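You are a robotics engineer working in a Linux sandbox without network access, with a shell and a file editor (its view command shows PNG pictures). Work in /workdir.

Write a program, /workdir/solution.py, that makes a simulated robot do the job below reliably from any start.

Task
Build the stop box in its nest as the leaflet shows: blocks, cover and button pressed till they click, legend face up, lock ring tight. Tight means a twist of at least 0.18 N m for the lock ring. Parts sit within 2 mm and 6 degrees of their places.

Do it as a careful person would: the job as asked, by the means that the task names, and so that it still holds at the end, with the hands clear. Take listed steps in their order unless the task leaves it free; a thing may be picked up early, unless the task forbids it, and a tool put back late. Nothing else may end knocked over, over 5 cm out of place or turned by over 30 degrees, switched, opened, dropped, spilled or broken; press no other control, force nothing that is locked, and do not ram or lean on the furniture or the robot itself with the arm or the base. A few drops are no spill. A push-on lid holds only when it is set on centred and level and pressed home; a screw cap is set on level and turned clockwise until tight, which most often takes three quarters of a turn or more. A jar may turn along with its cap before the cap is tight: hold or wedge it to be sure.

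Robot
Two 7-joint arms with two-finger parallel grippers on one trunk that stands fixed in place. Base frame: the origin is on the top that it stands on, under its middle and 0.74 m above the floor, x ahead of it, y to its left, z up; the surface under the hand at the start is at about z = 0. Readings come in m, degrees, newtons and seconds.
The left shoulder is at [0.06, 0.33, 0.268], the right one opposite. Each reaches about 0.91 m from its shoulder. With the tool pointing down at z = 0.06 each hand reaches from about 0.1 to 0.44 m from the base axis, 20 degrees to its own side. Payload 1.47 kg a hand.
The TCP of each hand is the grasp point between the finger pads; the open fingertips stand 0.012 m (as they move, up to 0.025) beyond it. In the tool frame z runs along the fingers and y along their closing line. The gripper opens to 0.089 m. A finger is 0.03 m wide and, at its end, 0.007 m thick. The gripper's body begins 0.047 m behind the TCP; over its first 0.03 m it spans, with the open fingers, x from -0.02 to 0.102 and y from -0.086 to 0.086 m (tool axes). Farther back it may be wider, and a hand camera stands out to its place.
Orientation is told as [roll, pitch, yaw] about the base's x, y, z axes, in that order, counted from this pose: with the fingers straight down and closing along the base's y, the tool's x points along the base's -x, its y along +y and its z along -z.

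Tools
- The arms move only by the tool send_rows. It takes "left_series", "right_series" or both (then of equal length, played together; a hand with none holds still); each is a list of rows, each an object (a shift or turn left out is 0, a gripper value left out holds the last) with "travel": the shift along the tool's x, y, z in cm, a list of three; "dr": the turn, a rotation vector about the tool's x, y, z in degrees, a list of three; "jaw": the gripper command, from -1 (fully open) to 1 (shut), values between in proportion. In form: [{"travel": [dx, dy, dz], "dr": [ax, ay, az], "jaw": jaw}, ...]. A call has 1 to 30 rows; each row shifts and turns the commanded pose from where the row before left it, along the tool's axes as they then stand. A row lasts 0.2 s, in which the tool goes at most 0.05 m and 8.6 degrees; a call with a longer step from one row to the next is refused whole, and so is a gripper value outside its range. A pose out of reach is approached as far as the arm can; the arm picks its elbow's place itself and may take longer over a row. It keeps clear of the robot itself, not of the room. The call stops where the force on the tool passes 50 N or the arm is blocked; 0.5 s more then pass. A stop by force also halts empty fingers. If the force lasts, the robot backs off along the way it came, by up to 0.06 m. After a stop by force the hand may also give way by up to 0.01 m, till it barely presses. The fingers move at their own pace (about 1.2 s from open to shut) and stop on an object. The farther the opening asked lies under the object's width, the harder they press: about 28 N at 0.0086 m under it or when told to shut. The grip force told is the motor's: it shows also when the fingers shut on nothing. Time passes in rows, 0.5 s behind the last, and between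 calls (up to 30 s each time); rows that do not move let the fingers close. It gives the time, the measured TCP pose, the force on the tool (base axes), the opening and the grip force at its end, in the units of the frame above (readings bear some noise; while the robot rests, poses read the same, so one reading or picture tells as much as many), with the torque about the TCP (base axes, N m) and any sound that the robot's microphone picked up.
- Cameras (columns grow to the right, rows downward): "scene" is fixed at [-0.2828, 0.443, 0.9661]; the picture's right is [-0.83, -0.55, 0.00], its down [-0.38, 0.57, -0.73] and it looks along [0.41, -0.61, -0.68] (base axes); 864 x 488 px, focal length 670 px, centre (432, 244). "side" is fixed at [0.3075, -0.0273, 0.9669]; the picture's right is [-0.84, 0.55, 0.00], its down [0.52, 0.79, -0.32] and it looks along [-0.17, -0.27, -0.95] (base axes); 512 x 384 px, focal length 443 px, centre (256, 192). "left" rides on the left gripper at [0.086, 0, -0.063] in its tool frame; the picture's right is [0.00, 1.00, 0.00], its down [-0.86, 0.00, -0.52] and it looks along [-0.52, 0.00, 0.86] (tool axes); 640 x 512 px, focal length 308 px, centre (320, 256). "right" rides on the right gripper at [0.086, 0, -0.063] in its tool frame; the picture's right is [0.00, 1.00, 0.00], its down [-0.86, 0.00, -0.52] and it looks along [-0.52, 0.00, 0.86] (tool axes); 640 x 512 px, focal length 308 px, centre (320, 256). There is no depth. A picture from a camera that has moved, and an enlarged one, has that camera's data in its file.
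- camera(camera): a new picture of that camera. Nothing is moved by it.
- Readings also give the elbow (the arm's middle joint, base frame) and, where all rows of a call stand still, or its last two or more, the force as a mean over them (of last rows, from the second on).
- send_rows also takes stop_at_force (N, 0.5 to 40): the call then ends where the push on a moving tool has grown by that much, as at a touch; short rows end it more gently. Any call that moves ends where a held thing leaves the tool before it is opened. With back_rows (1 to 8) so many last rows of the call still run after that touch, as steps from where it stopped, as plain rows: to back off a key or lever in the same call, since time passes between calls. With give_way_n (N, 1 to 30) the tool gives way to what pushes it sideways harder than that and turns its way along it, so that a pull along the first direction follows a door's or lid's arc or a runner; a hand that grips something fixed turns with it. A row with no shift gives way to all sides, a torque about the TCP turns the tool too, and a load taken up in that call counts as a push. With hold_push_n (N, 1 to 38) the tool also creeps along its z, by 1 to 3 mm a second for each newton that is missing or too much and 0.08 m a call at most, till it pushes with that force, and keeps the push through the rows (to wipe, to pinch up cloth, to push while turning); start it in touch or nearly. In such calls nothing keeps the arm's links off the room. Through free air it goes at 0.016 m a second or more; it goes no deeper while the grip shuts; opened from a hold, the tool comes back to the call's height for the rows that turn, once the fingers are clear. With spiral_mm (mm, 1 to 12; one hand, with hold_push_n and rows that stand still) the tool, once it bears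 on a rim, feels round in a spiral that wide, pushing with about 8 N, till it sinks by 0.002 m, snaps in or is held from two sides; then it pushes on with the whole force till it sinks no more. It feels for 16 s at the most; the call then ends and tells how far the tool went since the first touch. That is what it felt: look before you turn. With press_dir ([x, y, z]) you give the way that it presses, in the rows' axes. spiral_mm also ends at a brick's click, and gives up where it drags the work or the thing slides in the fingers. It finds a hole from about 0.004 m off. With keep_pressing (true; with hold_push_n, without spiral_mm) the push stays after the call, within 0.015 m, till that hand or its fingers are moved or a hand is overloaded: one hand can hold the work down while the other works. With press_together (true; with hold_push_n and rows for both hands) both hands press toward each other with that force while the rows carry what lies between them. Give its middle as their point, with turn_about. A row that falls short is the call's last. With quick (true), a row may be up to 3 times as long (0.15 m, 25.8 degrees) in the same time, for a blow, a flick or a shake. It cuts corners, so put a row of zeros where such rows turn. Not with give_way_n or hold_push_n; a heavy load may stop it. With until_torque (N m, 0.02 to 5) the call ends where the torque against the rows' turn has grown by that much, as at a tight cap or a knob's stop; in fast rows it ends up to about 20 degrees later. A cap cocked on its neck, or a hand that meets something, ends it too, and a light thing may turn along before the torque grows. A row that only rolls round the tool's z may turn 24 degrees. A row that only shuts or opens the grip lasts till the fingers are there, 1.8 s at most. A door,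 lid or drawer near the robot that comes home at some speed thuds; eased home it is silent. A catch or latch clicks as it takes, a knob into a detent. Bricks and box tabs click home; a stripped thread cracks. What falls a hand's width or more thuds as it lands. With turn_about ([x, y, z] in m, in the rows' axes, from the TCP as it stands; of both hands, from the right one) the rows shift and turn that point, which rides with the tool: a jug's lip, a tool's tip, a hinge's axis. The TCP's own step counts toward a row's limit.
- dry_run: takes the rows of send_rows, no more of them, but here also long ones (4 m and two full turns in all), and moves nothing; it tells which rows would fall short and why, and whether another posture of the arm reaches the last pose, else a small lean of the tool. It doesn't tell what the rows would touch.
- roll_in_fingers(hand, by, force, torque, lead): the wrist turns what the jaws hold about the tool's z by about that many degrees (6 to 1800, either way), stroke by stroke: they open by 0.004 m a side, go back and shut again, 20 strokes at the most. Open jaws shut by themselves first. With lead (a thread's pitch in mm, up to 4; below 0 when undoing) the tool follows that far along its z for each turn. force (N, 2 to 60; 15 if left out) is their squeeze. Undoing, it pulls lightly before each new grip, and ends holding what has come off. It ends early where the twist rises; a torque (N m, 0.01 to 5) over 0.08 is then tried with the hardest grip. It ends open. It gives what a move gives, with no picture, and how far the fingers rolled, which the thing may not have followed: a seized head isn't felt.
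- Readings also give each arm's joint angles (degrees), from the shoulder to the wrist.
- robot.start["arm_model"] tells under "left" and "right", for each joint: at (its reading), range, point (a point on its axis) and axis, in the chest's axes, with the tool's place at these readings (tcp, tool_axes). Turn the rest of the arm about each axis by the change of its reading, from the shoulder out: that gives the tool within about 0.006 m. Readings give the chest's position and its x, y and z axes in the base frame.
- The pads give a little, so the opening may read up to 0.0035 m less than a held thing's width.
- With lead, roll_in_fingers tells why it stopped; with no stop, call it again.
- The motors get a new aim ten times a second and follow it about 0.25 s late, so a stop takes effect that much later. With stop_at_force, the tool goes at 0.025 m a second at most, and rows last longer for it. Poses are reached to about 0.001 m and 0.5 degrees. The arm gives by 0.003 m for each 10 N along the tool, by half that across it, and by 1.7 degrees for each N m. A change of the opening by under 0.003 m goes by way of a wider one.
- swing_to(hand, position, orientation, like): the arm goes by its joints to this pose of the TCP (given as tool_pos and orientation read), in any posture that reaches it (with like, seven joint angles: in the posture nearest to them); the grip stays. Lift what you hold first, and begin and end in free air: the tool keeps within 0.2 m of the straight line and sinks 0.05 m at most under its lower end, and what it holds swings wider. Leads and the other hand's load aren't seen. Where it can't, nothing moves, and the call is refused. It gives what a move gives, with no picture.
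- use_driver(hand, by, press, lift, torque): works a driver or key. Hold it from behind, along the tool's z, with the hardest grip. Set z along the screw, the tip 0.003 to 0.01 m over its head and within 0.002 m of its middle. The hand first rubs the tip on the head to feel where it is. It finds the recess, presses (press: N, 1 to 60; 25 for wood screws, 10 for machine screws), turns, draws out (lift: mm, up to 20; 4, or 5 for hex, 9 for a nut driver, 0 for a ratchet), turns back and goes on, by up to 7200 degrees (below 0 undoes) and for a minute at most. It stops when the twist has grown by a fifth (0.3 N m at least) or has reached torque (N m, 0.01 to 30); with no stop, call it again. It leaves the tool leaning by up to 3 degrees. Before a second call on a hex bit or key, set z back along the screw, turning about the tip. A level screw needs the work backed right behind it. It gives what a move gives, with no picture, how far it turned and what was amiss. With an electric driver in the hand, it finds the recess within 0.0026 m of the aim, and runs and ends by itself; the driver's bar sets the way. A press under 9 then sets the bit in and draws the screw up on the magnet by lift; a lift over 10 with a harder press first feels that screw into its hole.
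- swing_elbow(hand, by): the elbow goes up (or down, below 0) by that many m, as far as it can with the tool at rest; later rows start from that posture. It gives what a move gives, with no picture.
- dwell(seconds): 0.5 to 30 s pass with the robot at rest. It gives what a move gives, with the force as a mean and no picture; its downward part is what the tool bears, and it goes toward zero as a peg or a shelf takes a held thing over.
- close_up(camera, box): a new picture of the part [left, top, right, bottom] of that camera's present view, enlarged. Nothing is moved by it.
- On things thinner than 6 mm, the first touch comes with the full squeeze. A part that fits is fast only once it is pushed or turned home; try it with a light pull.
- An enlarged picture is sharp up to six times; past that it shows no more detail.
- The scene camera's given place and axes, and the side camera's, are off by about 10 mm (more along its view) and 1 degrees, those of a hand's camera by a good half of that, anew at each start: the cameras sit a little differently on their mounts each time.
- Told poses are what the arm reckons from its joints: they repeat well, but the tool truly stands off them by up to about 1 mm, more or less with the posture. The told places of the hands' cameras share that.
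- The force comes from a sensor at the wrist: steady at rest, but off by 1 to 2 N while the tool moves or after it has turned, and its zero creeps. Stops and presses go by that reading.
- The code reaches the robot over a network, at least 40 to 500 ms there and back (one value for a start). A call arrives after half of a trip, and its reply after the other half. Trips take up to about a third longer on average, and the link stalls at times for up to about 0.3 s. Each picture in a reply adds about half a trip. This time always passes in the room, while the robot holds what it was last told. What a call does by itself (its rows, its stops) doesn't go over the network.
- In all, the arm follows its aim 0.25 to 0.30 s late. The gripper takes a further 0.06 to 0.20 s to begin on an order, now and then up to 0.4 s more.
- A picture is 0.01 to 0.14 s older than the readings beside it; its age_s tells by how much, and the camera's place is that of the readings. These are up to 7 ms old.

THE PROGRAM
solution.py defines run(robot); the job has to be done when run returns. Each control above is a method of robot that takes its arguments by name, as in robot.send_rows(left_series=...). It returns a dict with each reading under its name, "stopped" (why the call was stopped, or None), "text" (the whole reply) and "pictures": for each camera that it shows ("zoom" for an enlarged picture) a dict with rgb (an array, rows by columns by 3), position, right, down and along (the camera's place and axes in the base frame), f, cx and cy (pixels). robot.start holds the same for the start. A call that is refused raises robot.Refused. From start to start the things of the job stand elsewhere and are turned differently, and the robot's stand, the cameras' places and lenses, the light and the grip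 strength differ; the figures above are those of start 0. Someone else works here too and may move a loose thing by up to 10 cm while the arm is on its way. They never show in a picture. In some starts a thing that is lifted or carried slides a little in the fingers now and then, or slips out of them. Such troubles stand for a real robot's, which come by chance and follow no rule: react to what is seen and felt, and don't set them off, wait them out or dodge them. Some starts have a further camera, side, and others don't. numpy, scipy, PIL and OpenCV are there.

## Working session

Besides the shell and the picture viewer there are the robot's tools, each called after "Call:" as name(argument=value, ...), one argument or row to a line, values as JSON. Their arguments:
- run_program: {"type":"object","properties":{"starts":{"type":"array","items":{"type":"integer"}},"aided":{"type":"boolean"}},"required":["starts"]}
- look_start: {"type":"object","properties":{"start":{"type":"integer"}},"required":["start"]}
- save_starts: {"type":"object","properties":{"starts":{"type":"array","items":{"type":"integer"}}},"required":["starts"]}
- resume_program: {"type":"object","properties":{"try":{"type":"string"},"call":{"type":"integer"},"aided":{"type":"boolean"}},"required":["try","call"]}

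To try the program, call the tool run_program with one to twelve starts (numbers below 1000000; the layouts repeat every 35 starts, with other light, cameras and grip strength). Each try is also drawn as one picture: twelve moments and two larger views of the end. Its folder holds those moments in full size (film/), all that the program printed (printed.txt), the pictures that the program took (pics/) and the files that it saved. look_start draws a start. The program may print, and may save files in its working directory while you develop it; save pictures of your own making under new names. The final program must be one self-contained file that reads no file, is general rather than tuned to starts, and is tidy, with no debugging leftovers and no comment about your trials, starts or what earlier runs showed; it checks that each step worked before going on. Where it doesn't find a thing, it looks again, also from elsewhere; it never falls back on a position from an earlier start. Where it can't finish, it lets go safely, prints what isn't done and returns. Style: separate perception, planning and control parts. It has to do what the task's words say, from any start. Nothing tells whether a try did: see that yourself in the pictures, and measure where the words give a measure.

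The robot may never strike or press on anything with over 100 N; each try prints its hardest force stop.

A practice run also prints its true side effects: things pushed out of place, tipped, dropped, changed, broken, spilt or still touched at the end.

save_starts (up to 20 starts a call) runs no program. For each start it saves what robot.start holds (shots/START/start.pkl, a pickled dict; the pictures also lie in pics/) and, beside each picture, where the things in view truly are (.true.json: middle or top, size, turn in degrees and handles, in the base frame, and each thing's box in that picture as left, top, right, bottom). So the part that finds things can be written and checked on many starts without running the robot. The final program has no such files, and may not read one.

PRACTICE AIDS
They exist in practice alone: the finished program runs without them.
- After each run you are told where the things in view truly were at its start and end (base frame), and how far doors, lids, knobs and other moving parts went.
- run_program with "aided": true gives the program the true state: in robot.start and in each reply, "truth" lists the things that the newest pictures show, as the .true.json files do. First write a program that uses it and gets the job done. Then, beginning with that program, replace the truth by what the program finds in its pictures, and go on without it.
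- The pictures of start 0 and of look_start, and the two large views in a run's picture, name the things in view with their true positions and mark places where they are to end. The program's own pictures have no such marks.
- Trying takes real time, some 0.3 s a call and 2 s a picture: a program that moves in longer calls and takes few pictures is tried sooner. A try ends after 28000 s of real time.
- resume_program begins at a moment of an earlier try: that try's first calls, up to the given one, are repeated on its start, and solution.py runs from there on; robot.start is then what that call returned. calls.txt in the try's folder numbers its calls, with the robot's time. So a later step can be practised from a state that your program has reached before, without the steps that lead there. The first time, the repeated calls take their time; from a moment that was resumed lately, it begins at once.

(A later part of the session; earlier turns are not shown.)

View /workdir/runs/070_start269/film.png

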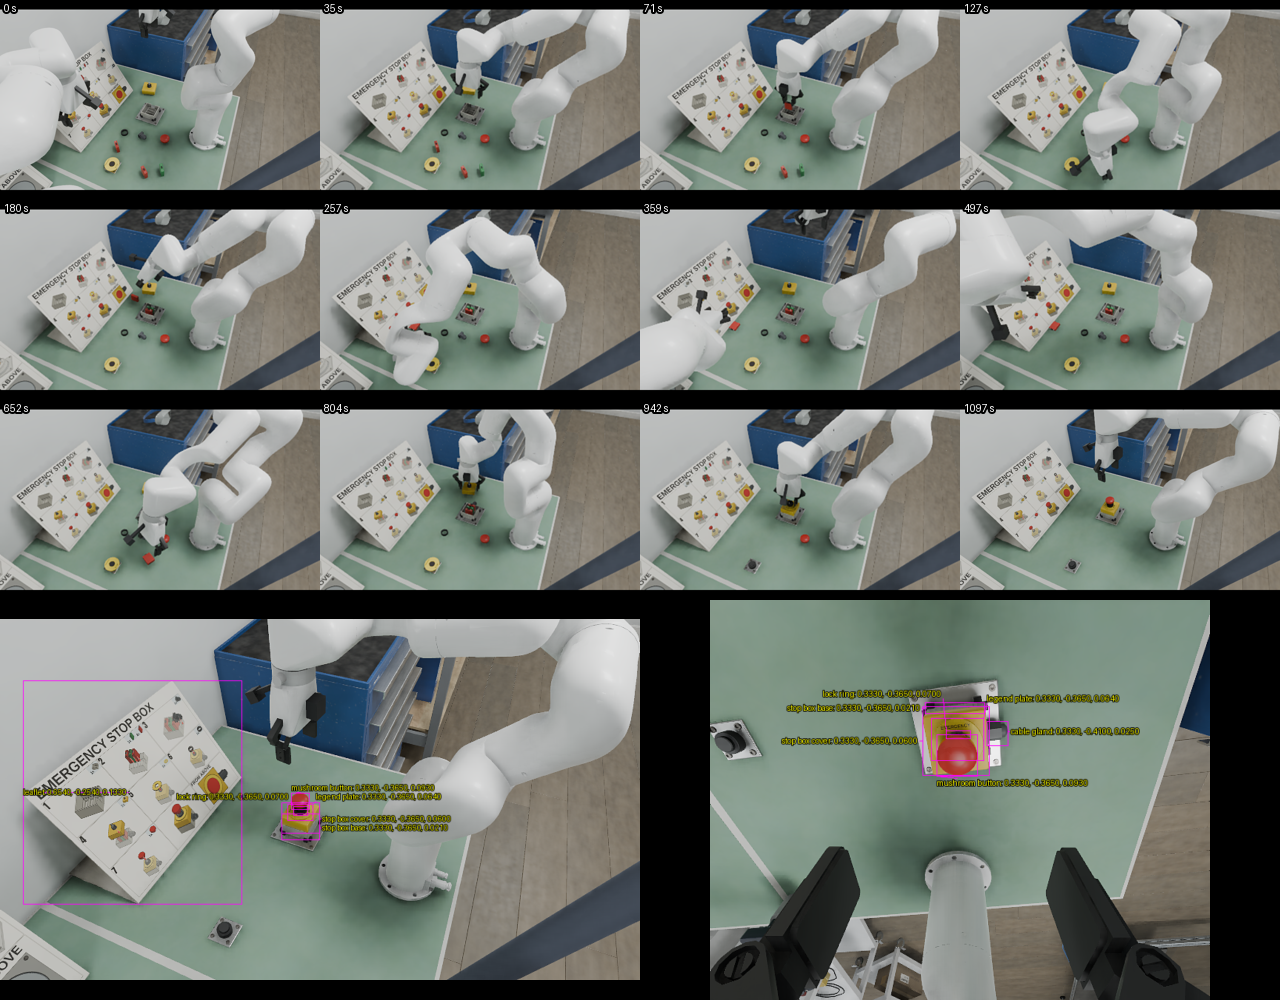

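```bash
cd /workdir; ls; wc -l src/*; cat src/45_plan.py
```

```text
__pycache__
dev
pics
runs
shots
solution.py
src
start0
tmp
   125 src/00_head.py
   152 src/10_shapes.py
   224 src/20_view.py
   138 src/25_kinds.py
    99 src/30_find.py
    53 src/35_room.py
   162 src/36_measure.py
   214 src/37_locate.py
    70 src/40_chain.py
   326 src/45_plan.py
   153 src/50_arm.py
   351 src/60_hands.py
   315 src/70_job.py
  2382 total
STATIONS = [hand_at(x, y, 380, side, tilt) for x, y, side, tilt in (
    (380, -480, -25, -19), (300, -400, -10, -12), (360, -230, 0, 0), (250, -150, 45, -19), (400, -50, 35, -19),
    (340, 60, 20, 0))]
MORE_STATIONS = [hand_at(x, y, 380, side, tilt) for x, y, side, tilt in (
    (200, 120, 70, -19), (340, -520, -20, 0), (200, -520, -60, -19))]
PARKING = {"left": hand_at(290, 523, 380, 40), "right": hand_at(290, -523, 380, -40)}
TILT_LIMITS = -72, 32  # beyond these the wrist or the camera would meet the table
LOWEST_TIP = 0.5


def in_work_area(point):
    return -30 < point[0] < 640 and -740 < point[1] < 400


def hand_boxes(opening, width=0, load=None):
    """The low and high corners of boxes that fill the hand's half of positive y, as it closes on a width."""
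    tip, inner, outer = fingertip(width or opening), width / 2, opening / 2
    held = [moved(load.held, load.kind.solid.corners)] if load else []
    return np.array([((-15, inner, tip - 18), (15, outer + 7, tip)),
                     ((-17.5, inner, tip - 44), (17.5, outer + 13, tip - 18)),
                     ((-19, -40, -50), (19, outer + 26, tip - 44)),
                     ((-22, -60, -100), (22, max(outer + 42, 60), -47)),
                     ((-42, -55, -330), (42, 55, -90)),
                     ((0, -22, -125), (104, 22, -55)),
                     ((100, -22, -125), (118, 22, -70))] + [(part.min(0), part.max(0)) for part in held], float)


def clearance(cloud, tool, boxes):
    """How far a cloud of points stays from the hand, up to 40; negative where it reaches in."""
    local = moved(inverse(tool), cloud)
    local[:, 1] = np.abs(local[:, 1])
    local = local[((local > boxes[:, 0].min(0) - 40) & (local < boxes[:, 1].max(0) + 40)).all(1), None]
    outside = np.maximum(boxes[:, 0] - local, local - boxes[:, 1])
    return np.min(np.linalg.norm(np.maximum(outside, 0), axis=2) + np.minimum(outside.max(2), 0), initial=40)


def lowest_of_hand(tool, width):
    """The height of the fingertips' lowest corner, or of the rest of the hand less a margin."""
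    boxes, up = hand_boxes(width + 4, width), tool[2, :3] * (1, 0, 1)
    heights = (boxes * up).min(1).sum(1) - boxes[:, 1, 1] * abs(tool[2, 1])
    return tool[2, 3] + min(heights[0], heights[1] - 2, heights[2:].min() - 5)


def righting_tilt(held, otherwise=0.0):
    """The tilt of the hand that brings a held part nearest to upright, and the lean that is then left."""
    x, y, z = held[:3, 2]
    wanted, middle = np.degrees(np.arctan2(-x, -z)), np.mean(TILT_LIMITS)
    tilt = np.clip(middle + wrap(wanted - middle) if abs(y) < 0.5 else otherwise, *TILT_LIMITS)
    return tilt, lean(hand_at(0, 0, 0, 0, tilt) @ held)


@dataclass(eq=False)
class Grasp:
    """How a hand takes a part. A final grasp lets it go straight into the box."""
    side: str
    tool: np.ndarray
    part: np.ndarray  # the pose of the part once the fingers have closed
    width: float
    opening: float
    final: bool
    merit: float

    def above(self, height):
        """The pose from which the fingers come down on both sides of the part."""
        across = self.tool[:3, 1]
        way = UP - across * across[2]
        return shift(*way * height / way[2]) @ self.tool

    @cached_property
    def hover(self):
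        """Where the hand waits over the part. A tilted one is drawn back toward its wrist."""
        back = -self.tool[:3, 2]
        return shift(*70 * back) @ self.above(HOVER - 70 * back[2])

    def resembles(self, other):
        return self.side == other.side and self.width == other.width and self.final == other.final \
            and distance(self.tool, other.tool) < 15 and angle_between(self.tool, other.tool) < 12

    def repeats(self, other):
        """Whether two grasps do the same to a part that lies the same way up, wherever that is."""
        return self.width == other.width and abs(lean(self.part) - lean(other.part)) < 10 \
            and abs(lean(self.tool) - lean(other.tool)) < 5


class Load:
    """A part in a hand. held is its pose in the tool's frame; the fingers centre it as they close."""

    def __init__(self, thing, grasp, tool, width):
        self.kind, self.grasp, self.width = thing.kind, grasp, width
        self.held = shift(*moved(inverse(tool), grasp.tool[:3, 3]) * (1, 0, 1)) @ inverse(grasp.tool) @ grasp.part
        self.as_taken = self.held
        self.upright = lean(thing.pose) < 4

    @property
    def askew(self):
        """Whether the part has swung or slid so far that the fingers would not fit beside it in the box."""
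        slide = moved(self.held @ inverse(self.as_taken), (0, 0, fingertip(self.width) - 6))
        note("ASKEW", self.kind.name, "%.1f" % angle_between(self.held, self.as_taken), slide)  #D
        return angle_between(self.held, self.as_taken) > 8 or abs(slide[0]) > 3.5

    def tool_for(self, pose):
        return pose @ inverse(self.held)

    def lowered(self, spot, side):
        """The tool's pose that sets the part down on a spot, as near to upright as it can."""
        tool = hand_at(0, 0, 0, side, righting_tilt(self.held)[0])
        part = Thing(self.kind, tool @ self.held)
        bottom = min(part.cloud[:, 2].min(), lowest_of_hand(tool, self.grasp.width) - 1)
        return shift(*spot - part.middle[:2], -bottom) @ tool


def final_grasps(thing):
    if lean(thing.pose) < 4:
        for (rank, grip), part in product(enumerate(thing.kind.grips), thing.kind.alike(thing.pose)):
            tool = part @ grip.tool
            tool = shift(z=max(0, LOWEST_TIP - lowest_of_hand(tool, grip.width))) @ tool
            yield Grasp("right", tool, thing.pose, grip.width, grip.width + 15, True, 16 - 4 * rank)


def slope(direction):
    return np.degrees(np.arcsin(np.clip(direction[2], -1, 1)))


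def nudges(thing, faces):
    """Turns that the fingers can give a part as they close on two faces: none, on the spot, or toward upright."""
    yield np.zeros(3)
    if thing.kind.period:
        yield from np.outer((20, -20), UP)
        across = (thing.pose @ faces.frame)[:3, 1]
        if 6 < abs(slope(across)) < 30:
            yield slope(across) * np.cross(UP, across) / np.hypot(*across[:2])


def moving_grasps(thing, faces, nudge):
    """Grasps by which a part can be carried to the open table, and be turned upright on the way."""
    thing = Thing(thing.kind, shift(*thing.middle) @ turn(*nudge) @ shift(*-thing.middle) @ thing.pose)
    frame = thing.pose @ faces.frame
    for across, tilt in product((frame[:3, 1], -frame[:3, 1]), (0, 15, -15, 31, -30, -45, -62)):
        if abs(slope(across)) < 50:
            side = np.degrees(np.arctan2(across[1], across[0])) + 90
            tool = shift(*frame[:3, 3]) @ turn(z=side) @ turn(x=-slope(across)) @ hand_at(0, 0, 0, 0, tilt)
            tilt_down, lean_left = righting_tilt(inverse(tool) @ thing.pose)
            merit = -0.2 * abs(tilt) - 0.1 * abs(tilt_down) - 0.2 * abs(slope(across)) - np.abs(nudge) @ (1, 1, 2) \
                - 0.4 * lean_left - 2 * np.clip(lean_left - thing.kind.steady, 0, 10)
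            for placed, hold in finger_places(thing, faces, tool, tilt_down):
                for side, margin in product(("right", "left"), (20,) if nudge.any() else (16, 8)):
                    yield Grasp(side, placed, thing.pose, faces.width, faces.width + margin, False,
                                merit - 15 * (1 - hold) - 20 * (side == "left") - 0.75 * (16 - margin))


def finger_places(thing, faces, centred, tilt_down):
    """Shifts of a tool from the middle of two faces that keep it off the table, with how well each one holds."""
    points, tip = moved(inverse(centred) @ thing.pose, faces.points), fingertip(faces.width)
    put_down = hand_at(0, 0, 0, 0, tilt_down)
    put_down[2, 3] = -moved(put_down @ inverse(centred) @ thing.pose, thing.kind.solid.corners)[:, 2].min()
    spare = [(lowest_of_hand(tool, faces.width) - least, tool[2])
             for tool, least in ((centred, LOWEST_TIP), (put_down, -2 if thing.kind.thin else 2))]
    for x in (0, 7, -7, 13, -13, 19, -19):
        deepest = min(14 - tip, *((height + x * up[0]) / -up[2] for height, up in spare))
        for z in deepest - np.array([0, 3, 8, 14, 20]):
            behind_tip = z + tip - points[:, 2]
            depth = np.min([14.5 - np.abs(points[:, 0] - x), behind_tip + 1, 34 - behind_tip], axis=0)
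            hold = np.mean(np.clip(depth / 3, 0, 1)) * max(1, np.prod(faces.size) / 250)
            if hold > 0.12:
                yield centred @ shift(x, 0, z), np.sqrt(min(hold, 1)) - 0.005 * abs(x)


class Planner:
    """Chooses grasps, free places on the table, viewpoints and routes among the things and the room."""

    def __init__(self, chains):
        self.chains = chains
        self.room = Room([], [])
        self.fixed, self.loose = [], []
        self.tried = []  # grasps that did not bring the present part into the box

    def from_box(self, point):
        return apart(point, self.fixed[0].middle)

    def in_box(self, thing, below):
        """Whether a part lies between the walls of the box, with its top below that height."""
        return self.from_box(thing.middle) < 25 and thing.cloud[:, 2].max() < below

    def obstacles(self, without=None, around=None):
        things = [thing for thing in self.fixed + self.loose if thing is not without]
        cloud = np.vstack([self.room.cloud, *(thing.cloud for thing in things)])
        return cloud if around is None else cloud[np.linalg.norm(cloud[:, :2] - around[:2], axis=1) < 300]

    def winding(self, side, tool):
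        wound = abs(wrap(self.chains[side].bearing(tool) - heading(tool)))
        return 0.01 * wound + 0.3 * max(wound - 130, 0)

    def awkwardness(self, side, tool, boxes, cloud):
        """Lack of room round the hand counts most, then a wrist that is wound up."""
        if self.room.buries(moved(tool, boxes.mean(1))):
            return np.inf
        room = clearance(cloud, tool, boxes)
        return max(20 - room, 0) + 2 * max(4 - room, 0) + 6 * max(-room, 0) + self.winding(side, tool)

    def grasps(self, thing, goal=None, earlier=None):
        """Grasps of a part, the best first; the next one is for when the arm does not reach the last.

        goal is the pose that the part has to take, if it may not be turned otherwise. With an earlier grasp they
        are for the same arm, and one like it is preferred.
        """
        cloud, grasps = self.obstacles(thing, thing.middle), list(final_grasps(thing))
        for faces in thing.kind.faces:
            for nudge in nudges(thing, faces):
                grasps += moving_grasps(thing, faces, nudge)
        queue = [(-grasp.merit - 6 * bool(earlier and grasp.resembles(earlier)), index, False)
                 for index, grasp in enumerate(grasps) if not earlier or grasp.side == earlier.side]
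        heapq.heapify(queue)
        barred = []
        while queue:
            cost, index, weighed = heapq.heappop(queue)
            grasp = grasps[index]
            chain = self.chains[grasp.side]
            out = apart(grasp.tool[:3, 3], chain.foot)
            if any(out < other_out + 4 and grasp.resembles(other) for other, other_out in barred):
                continue
            if not weighed:
                boxes = hand_boxes(grasp.opening, grasp.width)
                cost += max(self.awkwardness(grasp.side, tool, boxes, cloud) for tool in (grasp.tool, grasp.hover))
                cost += sum(32 * grasp.resembles(other) + 8 * grasp.repeats(other) for other in self.tried)
                if grasp.final and goal is not None:
                    cost += self.winding(grasp.side, goal @ inverse(thing.pose) @ grasp.tool)
                if cost < np.inf:
                    heapq.heappush(queue, (cost, index, True))
                continue
            barred.append((grasp, out))
            if chain.reaches(grasp.tool, grasp.hover):
                grasp.cost = cost  #D
                yield grasp

    def drag(self, thing):
        """Where the shut fingers press on a part that is hemmed in, and the level shift that gives it most room."""
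        own, cloud = thing.cloud, self.obstacles(thing, thing.middle)
        walls = cKDTree(cloud[cloud[:, 2] > thing.middle[2], :2])
        way = max(product(range(-16, 17), repeat=2),
                  key=lambda way: np.log(np.minimum(walls.query(own[:, :2] + way)[0], 14) + 0.1).mean())
        tools = [hand_at(*thing.middle[:2], own[:, 2].max() + fingertip(0), side) for side in range(0, 360, 15)]
        tool = min(tools, key=lambda tool: self.awkwardness("right", tool, hand_boxes(0), cloud))
        return Grasp("right", tool, thing.pose, 0, 0, False, 0), way

    def hindrance(self, part, width, cloud):
        """How awkward it would be to right a part that is set down like this; it tips the way that it leans."""
        if lean(part.pose) < part.kind.steady:
            return 0
        toward = np.degrees(np.arctan2(part.pose[1, 2], part.pose[0, 2]))
        tool = hand_at(*part.middle[:2], 35, toward, 20) @ shift(x=15)
        return min(self.awkwardness("right", tool, hand_boxes(width + 16, width), cloud), 60)

    def places(self, side, load, near):
        """Poses of the tool that set a held part down where the right hand can take it again, the best first."""
        cloud, boxes = self.obstacles(), hand_boxes(load.grasp.opening, load.grasp.width)
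        spots = self.room.cells[::2, ::2].reshape(-1, 2)
        reach = np.linalg.norm(spots - self.chains["right"].foot, axis=1)
        spots = spots[(reach > 250) & (reach < 520) & (spots[:, 0] > 180)]
        room = np.minimum(cKDTree(cloud[:, :2]).query(spots)[0],
                          cKDTree(cloud[cloud[:, 2] > 90, :2]).query(spots)[0] - 40)
        merits = np.minimum(room, 85) - 0.05 * np.linalg.norm(spots - near[:2, 3], axis=1)
        for grasp in self.tried[:-1]:
            merits -= 15 * (np.linalg.norm(spots - grasp.tool[:2, 3], axis=1) < 60)
        options = []
        for spot in spots[np.argsort(-merits)[:200:5]]:
            close, tools = self.obstacles(around=spot), [load.lowered(spot, angle) for angle in range(0, 360, 20)]
            costs = [self.awkwardness(side, tool, boxes, close)
                     + self.hindrance(Thing(load.kind, tool @ load.held), load.width, close) / 2 for tool in tools]
            for cost, index in sorted(zip(costs, range(len(tools)))):
                if cost < np.inf and self.chains[side].reaches(tools[index]):
                    if cost < 8:
                        yield tools[index]
                    else:
                        options.append((cost, tools[index]))
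                    break
        yield from (tool for _, tool in sorted(options, key=SCORE)[:3])
        yield load.grasp.tool

    def viewpoints(self, point, away, count):
        """Poses from which the right hand looks at a point from different sides, about that far away if it can."""
        cloud, boxes, options = self.obstacles(around=point), hand_boxes(FULL_GAP), []
        stands = (0, -8), (60, 0), (120, -25), (140, 25), (220, -40), (220, 40)  # how much farther, and the tilt
        for (more, tilt), side in product(stands, range(0, 360, 30)):
            tool = hand_at(*point, side, tilt) @ shift(z=-away - more)
            cost = self.awkwardness("right", tool, boxes, cloud)
            if cost < 10 and self.chains["right"].posture(tool) is not None and self.chains["right"].reaches(tool):
                sight = (tool @ CAMERA_MOUNT)[:3, 3] - point
                options.append((cost + 0.05 * more, tool, sight / np.linalg.norm(sight)))

        def merit(choice):
            spread = min(np.linalg.norm(first[2] - second[2]) for first, second in combinations(choice, 2))
            return 50 * min(spread, 0.6) - np.mean([option[0] for option in choice])

        best = max(combinations(sorted(options, key=SCORE)[:40], count), key=merit, default=options)
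        return sorted((option[1] for option in best),
                      key=lambda tool: wrap(heading(tool) - self.chains["right"].bearing(tool)))

    def route(self, side, start, joints, goal, gap, load, heights):
        """Poses to swing through from above the start, where the arm has these joint angles, to above the goal.

        They are as low as the things allow, and step aside from a tall one before the hand turns.
        """
        chain, cloud, boxes, options = self.chains[side], self.obstacles(), hand_boxes(gap, load=load), []

        def aside(pose):
            ways = pose[:2, 3] - cloud[cloud[:, 2] > min(pose[2, 3], 250), :2]
            way = ways[np.linalg.norm(ways, axis=1).argmin()]
            return shift(*90 * way / (np.linalg.norm(way) + 1e-6)) @ pose

        for height, detours in sorted(product(heights, ((), (0,), (1,), (0, 1))),
                                      key=lambda way: way[0] + 120 * len(way[1])):
            ends = [at_height(pose, max(height, pose[2, 3])) for pose in (start, goal)]
            poses = [ends[0], *(aside(ends[end]) for end in detours), ends[1]]
            postures = [chain.posture(pose) for pose in poses]
            if postures[0] is None and distance(ends[0], start) < 60:
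                postures[0] = joints
            if all(posture is not None for posture in postures):
                tall = cloud[cloud[:, 2] > height - 110]
                rooms = [clearance(tall, chain.forward(posture)[0], boxes) for a, b in zip(postures, postures[1:])
                         for posture in np.linspace(a, b, 2 + int(np.abs(b - a).max() / 4))]
                if min(rooms) >= min(25, max(min(rooms[0], rooms[-1]) - 4, 2)):
                    return poses
                options.append((min(rooms) - 0.01 * height - len(detours), poses))
        return max(options, key=SCORE, default=(0, None))[1]
```

```bash
cd /workdir; cat src/50_arm.py src/40_chain.py
```

```text
# ======================================================================================
# Control: one arm with its gripper and camera
# ======================================================================================

class Arm:
    """Speaks to the robot for one arm, and keeps track of the pose that it was last told."""

    def __init__(self, robot, side, readings):
        self.robot, self.side, self.readings = robot, side, readings
        chest = shift(*np.multiply(robot.start["chest position"], 1000))
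        chest[:3, :3] = np.transpose(robot.start["chest axes"])
        self.chain = Chain(robot.start["arm_model"][side], chest)
        self.camera = Camera()
        self.aim = self.pose
        self.sounds = []

    def reading(self, name):
        return self.readings[f"{self.side}_{name}"]

    @property
    def pose(self):
        pose = shift(*np.multiply(self.reading("tool_pos"), 1000))
        pose[:3, :3] = Rotation.from_euler("xyz", self.reading("orientation"), degrees=True).as_matrix()
        return pose @ POINT_DOWN

    @property
    def gap(self):
        return self.reading("finger_gap") * 1000

    @property
    def joints(self):
        return np.array(self.reading("joint angles"))

    @property
    def twist(self):
        """The torque that resists a clockwise turn, seen from above."""
        return self.reading("torque")[2]

    def call(self, control, **arguments):
        reply = getattr(self.robot, control)(**arguments)
        self.readings.update(reply)
        for heard in re.findall(r"^heard: (.*)", reply["text"], re.MULTILINE):
            self.sounds += heard.split(", ")
        log_call(self, control, arguments, reply)  #D
        return reply

    def send(self, rows, **options):
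        return self.call("send_rows", **{f"{self.side}_series": rows}, **options)

    def rows(self, poses, step, swing):
        """Rows that lead from the aim through these poses, each within a step and a swing."""
        rows, here = [], self.aim
        for goal in poses:
            start = here
            count = int(np.ceil(max(distance(here, goal) / step, angle_between(here, goal) / swing, 1e-6)))
            for i in range(count):
                there = blend(start, goal, (i + 1) / count)
                travel, rotation = moved(inverse(here), there[:3, 3]).round(1), turn_between(here, there).round(1)
                rows.append({"travel": (travel / 10).tolist(), "dr": rotation.tolist()})
                here = here @ shift(*travel) @ turn(*rotation)
        return rows

    def follow(self, *poses, step=25.0, swing=8.0, gap=None, **options):
        """Moves through poses in straight lines and tells whether the last one was reached."""
        rows = self.rows(poses, step, swing)
        if gap is not None:
            rows[0]["jaw"] = self.jaw(gap)
        return self.play(rows, **options) and self.arrived(poses[-1])

    def play(self, rows, **options):
        """Sends any number of rows and tells whether they ran to their end."""
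        for first in range(0, len(rows), 30):
            if self.send(rows[first:first + 30], **options)["stopped"]:
                self.aim = self.pose
                return False
        for row in rows:
            self.aim = self.aim @ shift(*np.multiply(row["travel"], 10)) @ turn(*row["dr"])
        return True

    def roll(self, angle, swing, sink=0.0, **options):
        """Turns about the tool's axis, clockwise from above, by a swing to a row; tells whether it got there."""
        row = {"travel": [0, 0, sink / 10], "dr": [0, 0, float(np.copysign(swing, angle))]}
        return self.play([row] * round(abs(angle) / swing), **options)

    def swing(self, pose, halvings=2):
        """Goes to a pose by the joints, in halves if the tool would sag too far; tells whether it got there."""
        joints = self.chain.posture(pose)
        if joints is None:
            return False
        angles = Rotation.from_matrix((pose @ POINT_DOWN)[:3, :3]).as_euler("xyz", degrees=True)
        try:
            self.call("swing_to", hand=self.side, position=(pose[:3, 3] / 1000).tolist(),
                      orientation=angles.tolist(), like=joints.tolist())
        except self.robot.Refused:
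            note("refused", halvings, vec(pose), joints)  #D
            middle = self.chain.forward((joints + self.joints) / 2)[0]
            middle[2, 3] = max(middle[2, 3], min(pose[2, 3], self.aim[2, 3]))
            return halvings > 0 and self.swing(middle, halvings - 1) and self.swing(pose, halvings - 1)
        self.aim = pose
        return self.arrived(pose)

    def arrived(self, pose):
        there = distance(self.pose, pose) < 2.5 and angle_between(self.pose, pose) < 2
        if not there:
            self.aim = self.pose
        return there

    def dry_run(self, *poses):
        return self.robot.dry_run(**{f"{self.side}_series": self.rows(poses, 1000, 170)})["text"]

    def can_follow(self, *poses):
        """Whether the tool gets through poses in straight lines."""
        return "fall short" not in self.dry_run(*poses)

    def can_reach(self, pose):
        """Whether the tool gets to a pose in any posture."""
        return "no clear posture" not in self.dry_run(pose)

    @staticmethod
    def jaw(gap):
        return float(np.clip(1 - 2 * gap / FULL_GAP, -1, 1))

    def set_gap(self, gap):
        self.send([{"jaw": self.jaw(gap)}])

    def weigh(self):
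        """The downward force on the tool at rest."""
        self.call("dwell", seconds=1)
        return -self.reading("contact_force")[2]

    def look(self, around=None, radius=0.0):
        """A picture from the hand's camera: its whole view, or enlarged round a point."""
        if around is None:
            picture = self.call("camera", camera=self.side)["pictures"][self.side]
        else:
            picture = self.call("close_up", camera=self.side, box=self.frame(around, radius))["pictures"]["zoom"]
        left, _, right = np.linalg.svd(np.column_stack([picture[axis] for axis in ("right", "down", "along")]))
        tool = self.pose
        tool[:3, :3] = left @ right @ CAMERA_MOUNT[:3, :3].T
        log_view(self, picture, tool)  #D
        return View(picture, tool, self.gap, self.camera)

    def frame(self, point, radius):
        """The box of the camera's view that holds a ball."""
        told = self.robot.start["pictures"][self.side]
        size = np.array(told["rgb"].shape[1::-1])
        x, y, depth = moved(inverse(self.pose @ self.camera.mount), point)
        depth = max(depth, 30.0)
        half = np.minimum(size / size[1] * told["f"] * radius / depth, size / 2)
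        middle = np.clip((told["cx"] + told["f"] * x / depth, told["cy"] + told["f"] * y / depth), half, size - half)
        return [int(round(limit)) for limit in (*(middle - half), *(middle + half))]



# ======================================================================================
# Planning: postures, grasps and routes
# ======================================================================================

ROUTE_HEIGHTS = (150, 200, 260, 330, 400)
HOVER = 55  # how far over its place on a part a hand waits and looks


class Chain:
    """The seven joints of an arm."""

    def __init__(self, model, chest):
        self.rest = np.array(model["at"])
        self.limits = np.array(model["range"]) + (3, -3)
        self.points = moved(chest, np.multiply(model["point"], 1000))
        self.axes = np.array(model["axis"]) @ chest[:3, :3].T
        self.axes /= np.linalg.norm(self.axes, axis=1, keepdims=True)
        tool = shift(*np.multiply(model["tcp"], 1000))
        tool[:3, :3] = Rotation.from_matrix(np.transpose(model["tool_axes"])).as_matrix()
        self.tool = chest @ tool
        self.foot = self.points[0, :2]

    def forward(self, joints):
        """The tool's pose, and a point on each joint's axis with its direction."""
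        frame, points, axes = np.eye(4), [], []
        for point, axis, angle in zip(self.points, self.axes, joints - self.rest):
            points.append(moved(frame, point))
            axes.append(frame[:3, :3] @ axis)
            step = turn(*axis * angle)
            step[:3, 3] = point - step[:3, :3] @ point
            frame = frame @ step
        return frame @ self.tool, np.array(points), np.array(axes)

    def bearing(self, pose):
        x, y = pose[:2, 3] - self.foot
        return np.degrees(np.arctan2(y, x))

    def posture(self, goal):
        """The joint angles for a pose, or None. The elbow is on top, and leans a little when tightly folded."""
        sense, bearing = np.sign(self.axes[0, 2]), self.bearing(goal)
        if abs(bearing) > 125:
            return None
        joints = np.array([sense * bearing, 0, 0, 130, 0, 50, sense * wrap(bearing - heading(goal))])
        for _ in range(25):
            tool, points, axes = self.forward(joints)
            miss = np.r_[(goal[:3, 3] - tool[:3, 3]) / 4, tool[:3, :3] @ turn_between(tool, goal)]
            slopes = np.vstack([np.radians(np.cross(axes, tool[:3, 3] - points)).T / 4, axes.T])
            elbow = np.clip(165 - joints[3], -12, 0) - joints[2]
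            step = np.linalg.lstsq(np.vstack([slopes, 0.01 * np.eye(7)[2]]), np.r_[miss, 0.01 * elbow], rcond=None)[0]
            before, joints = joints, np.clip(joints + step / max(1, np.abs(step).max() / 30), *self.limits.T)
            if np.abs(joints - before).max() < 0.05:
                break
        return joints if np.linalg.norm(miss) < 0.3 else None

    def reaches(self, goal, hover=None):
        """Whether the arm can come down to a pose, straight or by way of another, with its links clear of the trunk.

        Near its foot it gains a little more by leaning its elbow.
        """
        outward = turn(z=self.bearing(goal))[:3, 0]
        if self.posture(goal) is None and self.posture(shift(*20 * outward) @ goal) is None:
            return False
        above = self.posture(at_height(goal if hover is None else hover, ROUTE_HEIGHTS[0]))
        if above is None:
            return False
        joints = self.forward(above)[1]
        return np.linalg.norm(np.linspace(joints[:-1, :2], joints[1:, :2], 12), axis=2).min() > 88
```

```bash
cd /workdir; cat src/60_hands.py
```

```text
# ======================================================================================
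# Control: finding, taking and carrying parts
# ======================================================================================

class Unfinished(Exception):
    """The job cannot go on."""


class Mishap(Exception):
    """A step went wrong in a way that allows another try."""


class Hands:
    """Both arms, what is known of the table, and the part that is being carried."""

    def __init__(self, robot):
        readings = dict(robot.start)
        self.arms = {side: Arm(robot, side, readings) for side in ("right", "left")}
        self.planner = Planner({side: arm.chain for side, arm in self.arms.items()})
        self.arm, self.load = self.arms["right"], None
        self.astray = []  # parts that have to be sought, each where it was last seen

    def start(self):
        for arm in self.arms.values():
            arm.follow(at_height(arm.aim, max(380, arm.aim[2, 3])), step=40)
        self.arm = self.arms["left"]
        self.use("right")

    def use(self, side):
        """Parks the arm at work if the other one is to take over."""
        parking = PARKING[self.arm.side]
        if self.arm.side != side and distance(self.arm.aim, parking) > 5 and not self.travel(parking):
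            raise Unfinished(f"the {self.arm.side} arm did not get out of the way")
        self.arm = self.arms[side]

    def move(self, *poses, **options):
        there = self.arm.follow(*poses, **options)
        self.check_load()
        return there

    def rise(self, by):
        self.move(shift(z=by) @ self.arm.aim, step=15)

    def travel(self, goal, gap=None):
        """Goes to a pose by a low route, or else by a higher one; tells whether it got there."""
        if not self.arm.can_reach(goal):
            note("NO REACH", vec(goal))  #D
            return False
        return any(self.swing_over(goal, gap, heights) for heights in (ROUTE_HEIGHTS, ROUTE_HEIGHTS[2:]))

    def swing_over(self, goal, gap, heights):
        """Rises, swings over and comes down to a pose; tells whether it got there."""
        arm = self.arm
        route = self.planner.route(arm.side, arm.aim, arm.joints, goal, max(arm.gap, gap or 0), self.load, heights)
        if route is None:
            note("NO ROUTE", vec(arm.aim), vec(goal))  #D
            return False
        if distance(arm.aim, route[0]) > 3 and not self.move(route[0]) and distance(arm.pose, route[0]) > 25:
            return False
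        if gap is not None and abs(arm.gap - gap) > 2:
            arm.set_gap(gap)
        for pose in route[1:]:
            there = arm.swing(pose)
            self.check_load()
            if not there:
                return False
        return distance(route[-1], goal) < 0.1 or arm.can_follow(goal) and self.move(goal)

    def check_load(self):
        """Notices a part that has slipped out of the fingers."""
        arm, load = self.arm, self.load
        if load and arm.gap < load.width - 4:
            arm.set_gap(0)
            if arm.gap < 2:
                self.astray.append(self.release(load.width + 4))
                note("SLIPPED", load.kind.name)  #D
                raise Mishap(f"the {load.kind.name} slipped out of the fingers")
            load.width, load.upright = arm.gap, False

    def release(self, gap):
        """Opens the fingers and returns the part as they held it."""
        thing = Thing(self.load.kind, self.arm.pose @ self.load.held)
        self.arm.set_gap(gap)
        self.load = None
        return thing

    def views_from(self, stations, around=None, radius=0.0):
        self.use("right")
        return [self.arm.look(around, radius) for station in stations if self.travel(station, FULL_GAP)]

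    def survey(self, kinds):
        """Finds the nest and the parts and maps the room; returns the pose of the nest."""
        camera, planner = self.arm.camera, self.planner
        views = self.views_from(STATIONS) or [self.arm.look()]
        camera.learn_colours(views)
        nest = self.find_nest(views)
        if nest is None:
            views += self.views_from(MORE_STATIONS)
            nest = self.find_nest(views)
        if nest is None:
            raise Unfinished("the nest was not found")
        planner.fixed = [Thing(KINDS["nest"], nest)]
        planner.loose = find_things(views, kinds, planner.fixed)
        if len(planner.loose) < len(kinds):
            views += self.views_from(MORE_STATIONS)
            planner.loose = find_things(views, kinds, planner.fixed)
        missing = Counter(kinds) - Counter(thing.kind for thing in planner.loose)
        self.astray = [Thing(kind, nest) for kind in missing.elements()]
        for thing in planner.loose:
            if thing.pose[2, 3] > 10:
                thing.pose = thing.pose @ turn(z=heading(nest))
                planner.fixed.append(Thing(KINDS["stand"], at_height(thing.pose, 0)))
        planner.room = Room(views, planner.fixed + planner.loose)
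        log_things(self)  #D
        return nest

    def find_nest(self, views):
        """Looks closely at what seems to be the nest, which also tells how the camera sits on the hand."""
        arm = self.arm
        self.planner.room = Room(views, [])
        for _, nest in sorted(candidates(views, KINDS["nest"]), key=SCORE, reverse=True):
            arm.camera.mount, pose, near = CAMERA_MOUNT, nest.pose, []
            side = arm.chain.bearing(pose) + wrap(heading(pose) - arm.chain.bearing(pose), 90)
            for height, radius, sides in ((200, 85, (side - 90, side + 90)), (62, 70, (side + 90, side - 90))):
                stations = [hand_at(*pose[:2, 3], height, side) for side in sides]
                near += self.views_from(stations, moved(pose, (0, 0, 15)), radius)
                pose, share = calibrate(arm.camera, pose, near, views)
                note("calibrate", share, vec(pose), arm.camera.debug)  #D
                if share < 0.5 or len(near) < 2:
                    break
                self.planner.room = Room(views, [Thing(nest.kind, pose)])
            else:
                arm.camera.calibrated = True
                return pose
        return None

    def find(self, seated):
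        """The next loose part of the kind that is to be seated; one that has gone astray comes first."""
        for lost in [thing for thing in self.astray if thing.kind is seated.kind]:
            self.planner.loose.insert(0, self.search(lost, seated))
            self.astray.remove(lost)
            log_things(self)  #D
        return next(thing for thing in self.planner.loose if thing.kind is seated.kind)

    def lose(self, thing):
        self.planner.loose.remove(thing)
        self.astray.append(thing)

    def search(self, lost, seated):
        """Finds a part again. It may lie any way up, and may have dropped onto its seat."""
        planner, kind, finds = self.planner, lost.kind, []
        known = planner.fixed + planner.loose
        last_seen = seated.middle if apart(lost.middle, seated.middle) < 40 else np.r_[lost.middle[:2], 15]

        def look_at(point):
            note("LEAD", kind.name, point)  #D
            close = self.views_from(planner.viewpoints(point, 90, 3), point, kind.solid.radius + 40)
            guesses = [lost.pose, *(perches(seated.pose) if apart(point, seated.middle) < 40 else ())]
            return locate(close, kind, point, known, guesses)

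        for lead in self.leads(kind, last_seen, known):
            score, thing = look_at(lead)
            if 0.9 < score < 1.6 and apart(thing.middle, lead) > 20:
                score, thing = look_at(thing.middle)
            finds.append((score, thing))
            if score > 1.25 or score > 1.1 and is_at(thing, seated.pose):
                break
        score, thing = max(finds, key=SCORE)
        if score < 1.1:
            raise Unfinished(f"the {kind.name} was not found")
        planner.room.forget(thing)
        log_truth(self, kind, thing.pose)  #D
        return thing

    def leads(self, kind, last_seen, known):
        """Points worth a close look: where a part was last seen, then what more and more stations show."""
        room, views, tried = self.planner.room, [], [last_seen]
        yield last_seen
        stations = sorted(STATIONS + MORE_STATIONS, key=lambda station: apart(station[:3, 3], last_seen))
        for station in self.planner.viewpoints(last_seen, 200, 2) + stations:
            views += self.views_from([station])
            for _, point in sorted(strays(views, kind, known), reverse=True,
                                   key=lambda stray: stray[0] / (100 + apart(stray[1], last_seen))):
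                free = room.height_at(point) == 0 or station is stations[-1] and not room.buries(point)
                on_table = point[2] < 45 and free
                on_box = self.planner.from_box(point) < 70
                if (on_table or on_box) and in_work_area(point) and all(apart(point, other) > 20 for other in tried):
                    tried.append(point)
                    yield point

    def inspect(self, thing):
        """Measures a part from above, and tells whether it lies about where it was."""
        arm = self.arm
        if thing.exact:
            return True
        view = arm.look(thing.middle, thing.kind.solid.radius + 22)
        if arm.camera.calibrated:
            pose = measure_on_table(view, thing)
        else:
            arm.camera.learn_colours([arm.look()])
            score, pose = settle([view], thing.kind, thing.pose)
            pose = thing.pose if score > LEAST_MATCH and distance(pose, thing.pose) < 15 else None
        if pose is not None:
            thing.pose = pose
            log_truth(self, thing.kind, pose)  #D
        return pose is not None

    def reaches(self, grasp):
        """Whether its arm can come down to a grasp once the other arm is out of the way."""
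        self.use(grasp.side)
        way = [grasp.tool, grasp.hover]
        if distance(self.arm.aim, grasp.hover) > 15:
            way.append(at_height(grasp.hover, ROUTE_HEIGHTS[0]))
        return all(map(self.arm.can_reach, way))

    def approach(self, thing, goal):
        """Brings a hand over a part and returns the grasp that suits it as seen from there."""
        grasp = None
        for _ in range(16):
            earlier = grasp
            grasp = next(filter(self.reaches, islice(self.planner.grasps(thing, goal, earlier), 160)), None)
            if grasp is None:
                if earlier is None:
                    break
                continue
            if earlier and grasp.resembles(earlier):
                return grasp
            note("GRASP", thing.kind.name, grasp.side, vec(thing.pose), "lean %.0f" % lean(thing.pose), "tool", vec(grasp.tool), "tilt %.0f" % (180 - lean(grasp.tool)), grasp.width, grasp.opening, grasp.final, "cost %.0f" % grasp.cost)  #D
            if not (self.travel(grasp.hover, grasp.opening) and self.arm.can_follow(grasp.above(10), grasp.tool)):
                self.planner.tried.append(grasp)
                grasp = None
            elif not self.inspect(thing):
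                self.lose(thing)
                raise Mishap(f"the {thing.kind.name} is no longer where it was")
        raise Unfinished(f"the {thing.kind.name} is out of reach")

    def reach_round(self, thing, grasp):
        """Lowers the open fingers round a part; round a thin one on the table, they feel for the table."""
        arm = self.arm
        if thing.kind.thin and lowest_of_hand(grasp.tool, grasp.width) < 1:
            arm.follow(grasp.hover, gap=grasp.width + 6)
            if arm.follow(grasp.above(5), step=5, stop_at_force=5):
                arm.follow(grasp.above(-4), step=1, stop_at_force=2)
        else:
            arm.follow(grasp.hover, gap=grasp.opening)
            arm.follow(grasp.above(10), grasp.tool, step=5, stop_at_force=5)
        return distance(arm.pose, grasp.tool) < 2.5

    def lifts_box(self, weight):
        """Whether the box hangs on the hand, which would otherwise bear that weight; twice felt, 2 mm apart."""
        arm, planner = self.arm, self.planner
        limit = weight + 0.3 + 0.45 * sum(thing.kind.weight for thing in planner.fixed)
        if planner.from_box(arm.pose[:3, 3]) > 70 or arm.weigh() < limit:
            return False
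        note("HEAVY", -arm.reading("contact_force")[2] - weight, limit - weight)  #D
        self.rise(2)
        return arm.weigh() > limit

    def comes_free(self, lifted, weight):
        """Lifts a gripped part a little, and sets it back if something holds it."""
        start = self.arm.aim
        if self.arm.follow(lifted, step=2.5, stop_at_force=6) and not self.lifts_box(weight):
            return True
        note("NOT FREE")  #D
        self.arm.follow(start, step=2.5, stop_at_force=6)
        return False

    def draw_clear(self, thing):
        """Slides a part that lies flat in the box away from the walls, so that the fingers fit beside it."""
        touch, way = self.planner.drag(thing)
        note("DRAG", way, vec(touch.tool))  #D
        if np.hypot(*way) > 3.5 and sum(map(touch.resembles, self.planner.tried)) < 3:
            self.planner.tried.append(touch)
            self.use(touch.side)
            if self.travel(touch.hover, 0):
                self.arm.follow(touch.above(6), step=5, stop_at_force=3)
                self.arm.follow(touch.above(-3), step=1, stop_at_force=2)
                self.arm.follow(shift(*way) @ self.arm.aim, step=1, hold_push_n=3)
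                self.rise(HOVER)
                self.lose(thing)
                raise Mishap(f"the {thing.kind.name} had to be drawn away from the wall of the box")

    def pick_up(self, thing, goal=None):
        """Takes a part and lifts it; tells whether it is held in such a way that it can be fitted."""
        if self.planner.in_box(thing, below=36):
            self.draw_clear(thing)
        grasp = self.approach(thing, goal)
        arm, in_box = self.arm, self.planner.in_box(thing, below=60)
        weight = arm.weigh() + thing.kind.weight
        if self.reach_round(thing, grasp) or in_box:  # there the backs of the fingers may stop on the rim
            short = max(arm.aim[2, 3] - grasp.tool[2, 3], 0)
            arm.set_gap(grasp.width - 10)
            load = Load(thing, grasp, arm.pose, arm.gap)
            if abs(arm.gap - grasp.width) < 3.2 and self.comes_free(grasp.above(short + 5), weight):
                self.planner.loose.remove(thing)
                self.load = load
                if not grasp.final:
                    self.planner.tried.append(grasp)
                self.move(grasp.above(short + 10), grasp.hover, step=15)
                return grasp.final
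            arm.set_gap(arm.gap + 4 if in_box else grasp.opening)
        arm.follow(grasp.hover, step=15)
        self.planner.tried.append(grasp)
        self.lose(thing)
        raise Mishap(f"the fingers did not get hold of the {thing.kind.name}")

    def touch_down(self, tool):
        """Lowers the carried part till it touches; tells whether it did so at about that pose of the tool."""
        start = self.arm.aim
        self.move(shift(z=8) @ tool, step=5, stop_at_force=4)
        self.move(shift(z=-8) @ tool, step=2, stop_at_force=3)
        if self.arm.pose[2, 3] < tool[2, 3] + (8 if self.load.upright else 25):
            return True
        note("NO TOUCH DOWN", self.arm.pose[2, 3] - tool[2, 3])  #D
        self.move(start, step=15)
        return False

    def put_aside(self):
        """Sets the carried part down on the open table, or else where it was taken from."""
        arm, load = self.arm, self.load
        for tool in self.planner.places(arm.side, load, arm.aim):
            if self.travel(shift(z=45) @ tool) and arm.can_follow(tool) and self.touch_down(tool):
                thing = self.release(load.grasp.opening)
                note("PUT ASIDE", vec(thing.pose), "lean %.0f" % lean(thing.pose), load.upright)  #D
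                if load.upright and lean(thing.pose) < 4 and abs(thing.pose[2, 3]) < 4:
                    self.planner.loose.insert(0, Thing(load.kind, stood(thing.pose)))
                else:
                    self.astray.append(thing)
                self.rise(HOVER)
                return
        raise Unfinished(f"there is no place to set the {load.kind.name} down")

    def take_for_flipped(self, thing):
        """Moves a part to the open table. It looks the same either way up, and counts as upside down from now on."""
        self.planner.loose.insert(0, thing)
        self.pick_up(thing)
        self.put_aside()
        for other in self.planner.loose + self.astray:
            if other.kind is thing.kind:
                other.pose, other.exact = other.pose @ thing.kind.flip, True

    def withdraw(self):
        """Leaves the hands empty and clear of everything."""
        try:
            if self.load:
                self.put_aside()
        except (Unfinished, Mishap) as trouble:
            print(f"While letting go: {trouble}.")
        self.arm.follow(at_height(self.arm.aim, max(260, self.arm.aim[2, 3])))
```

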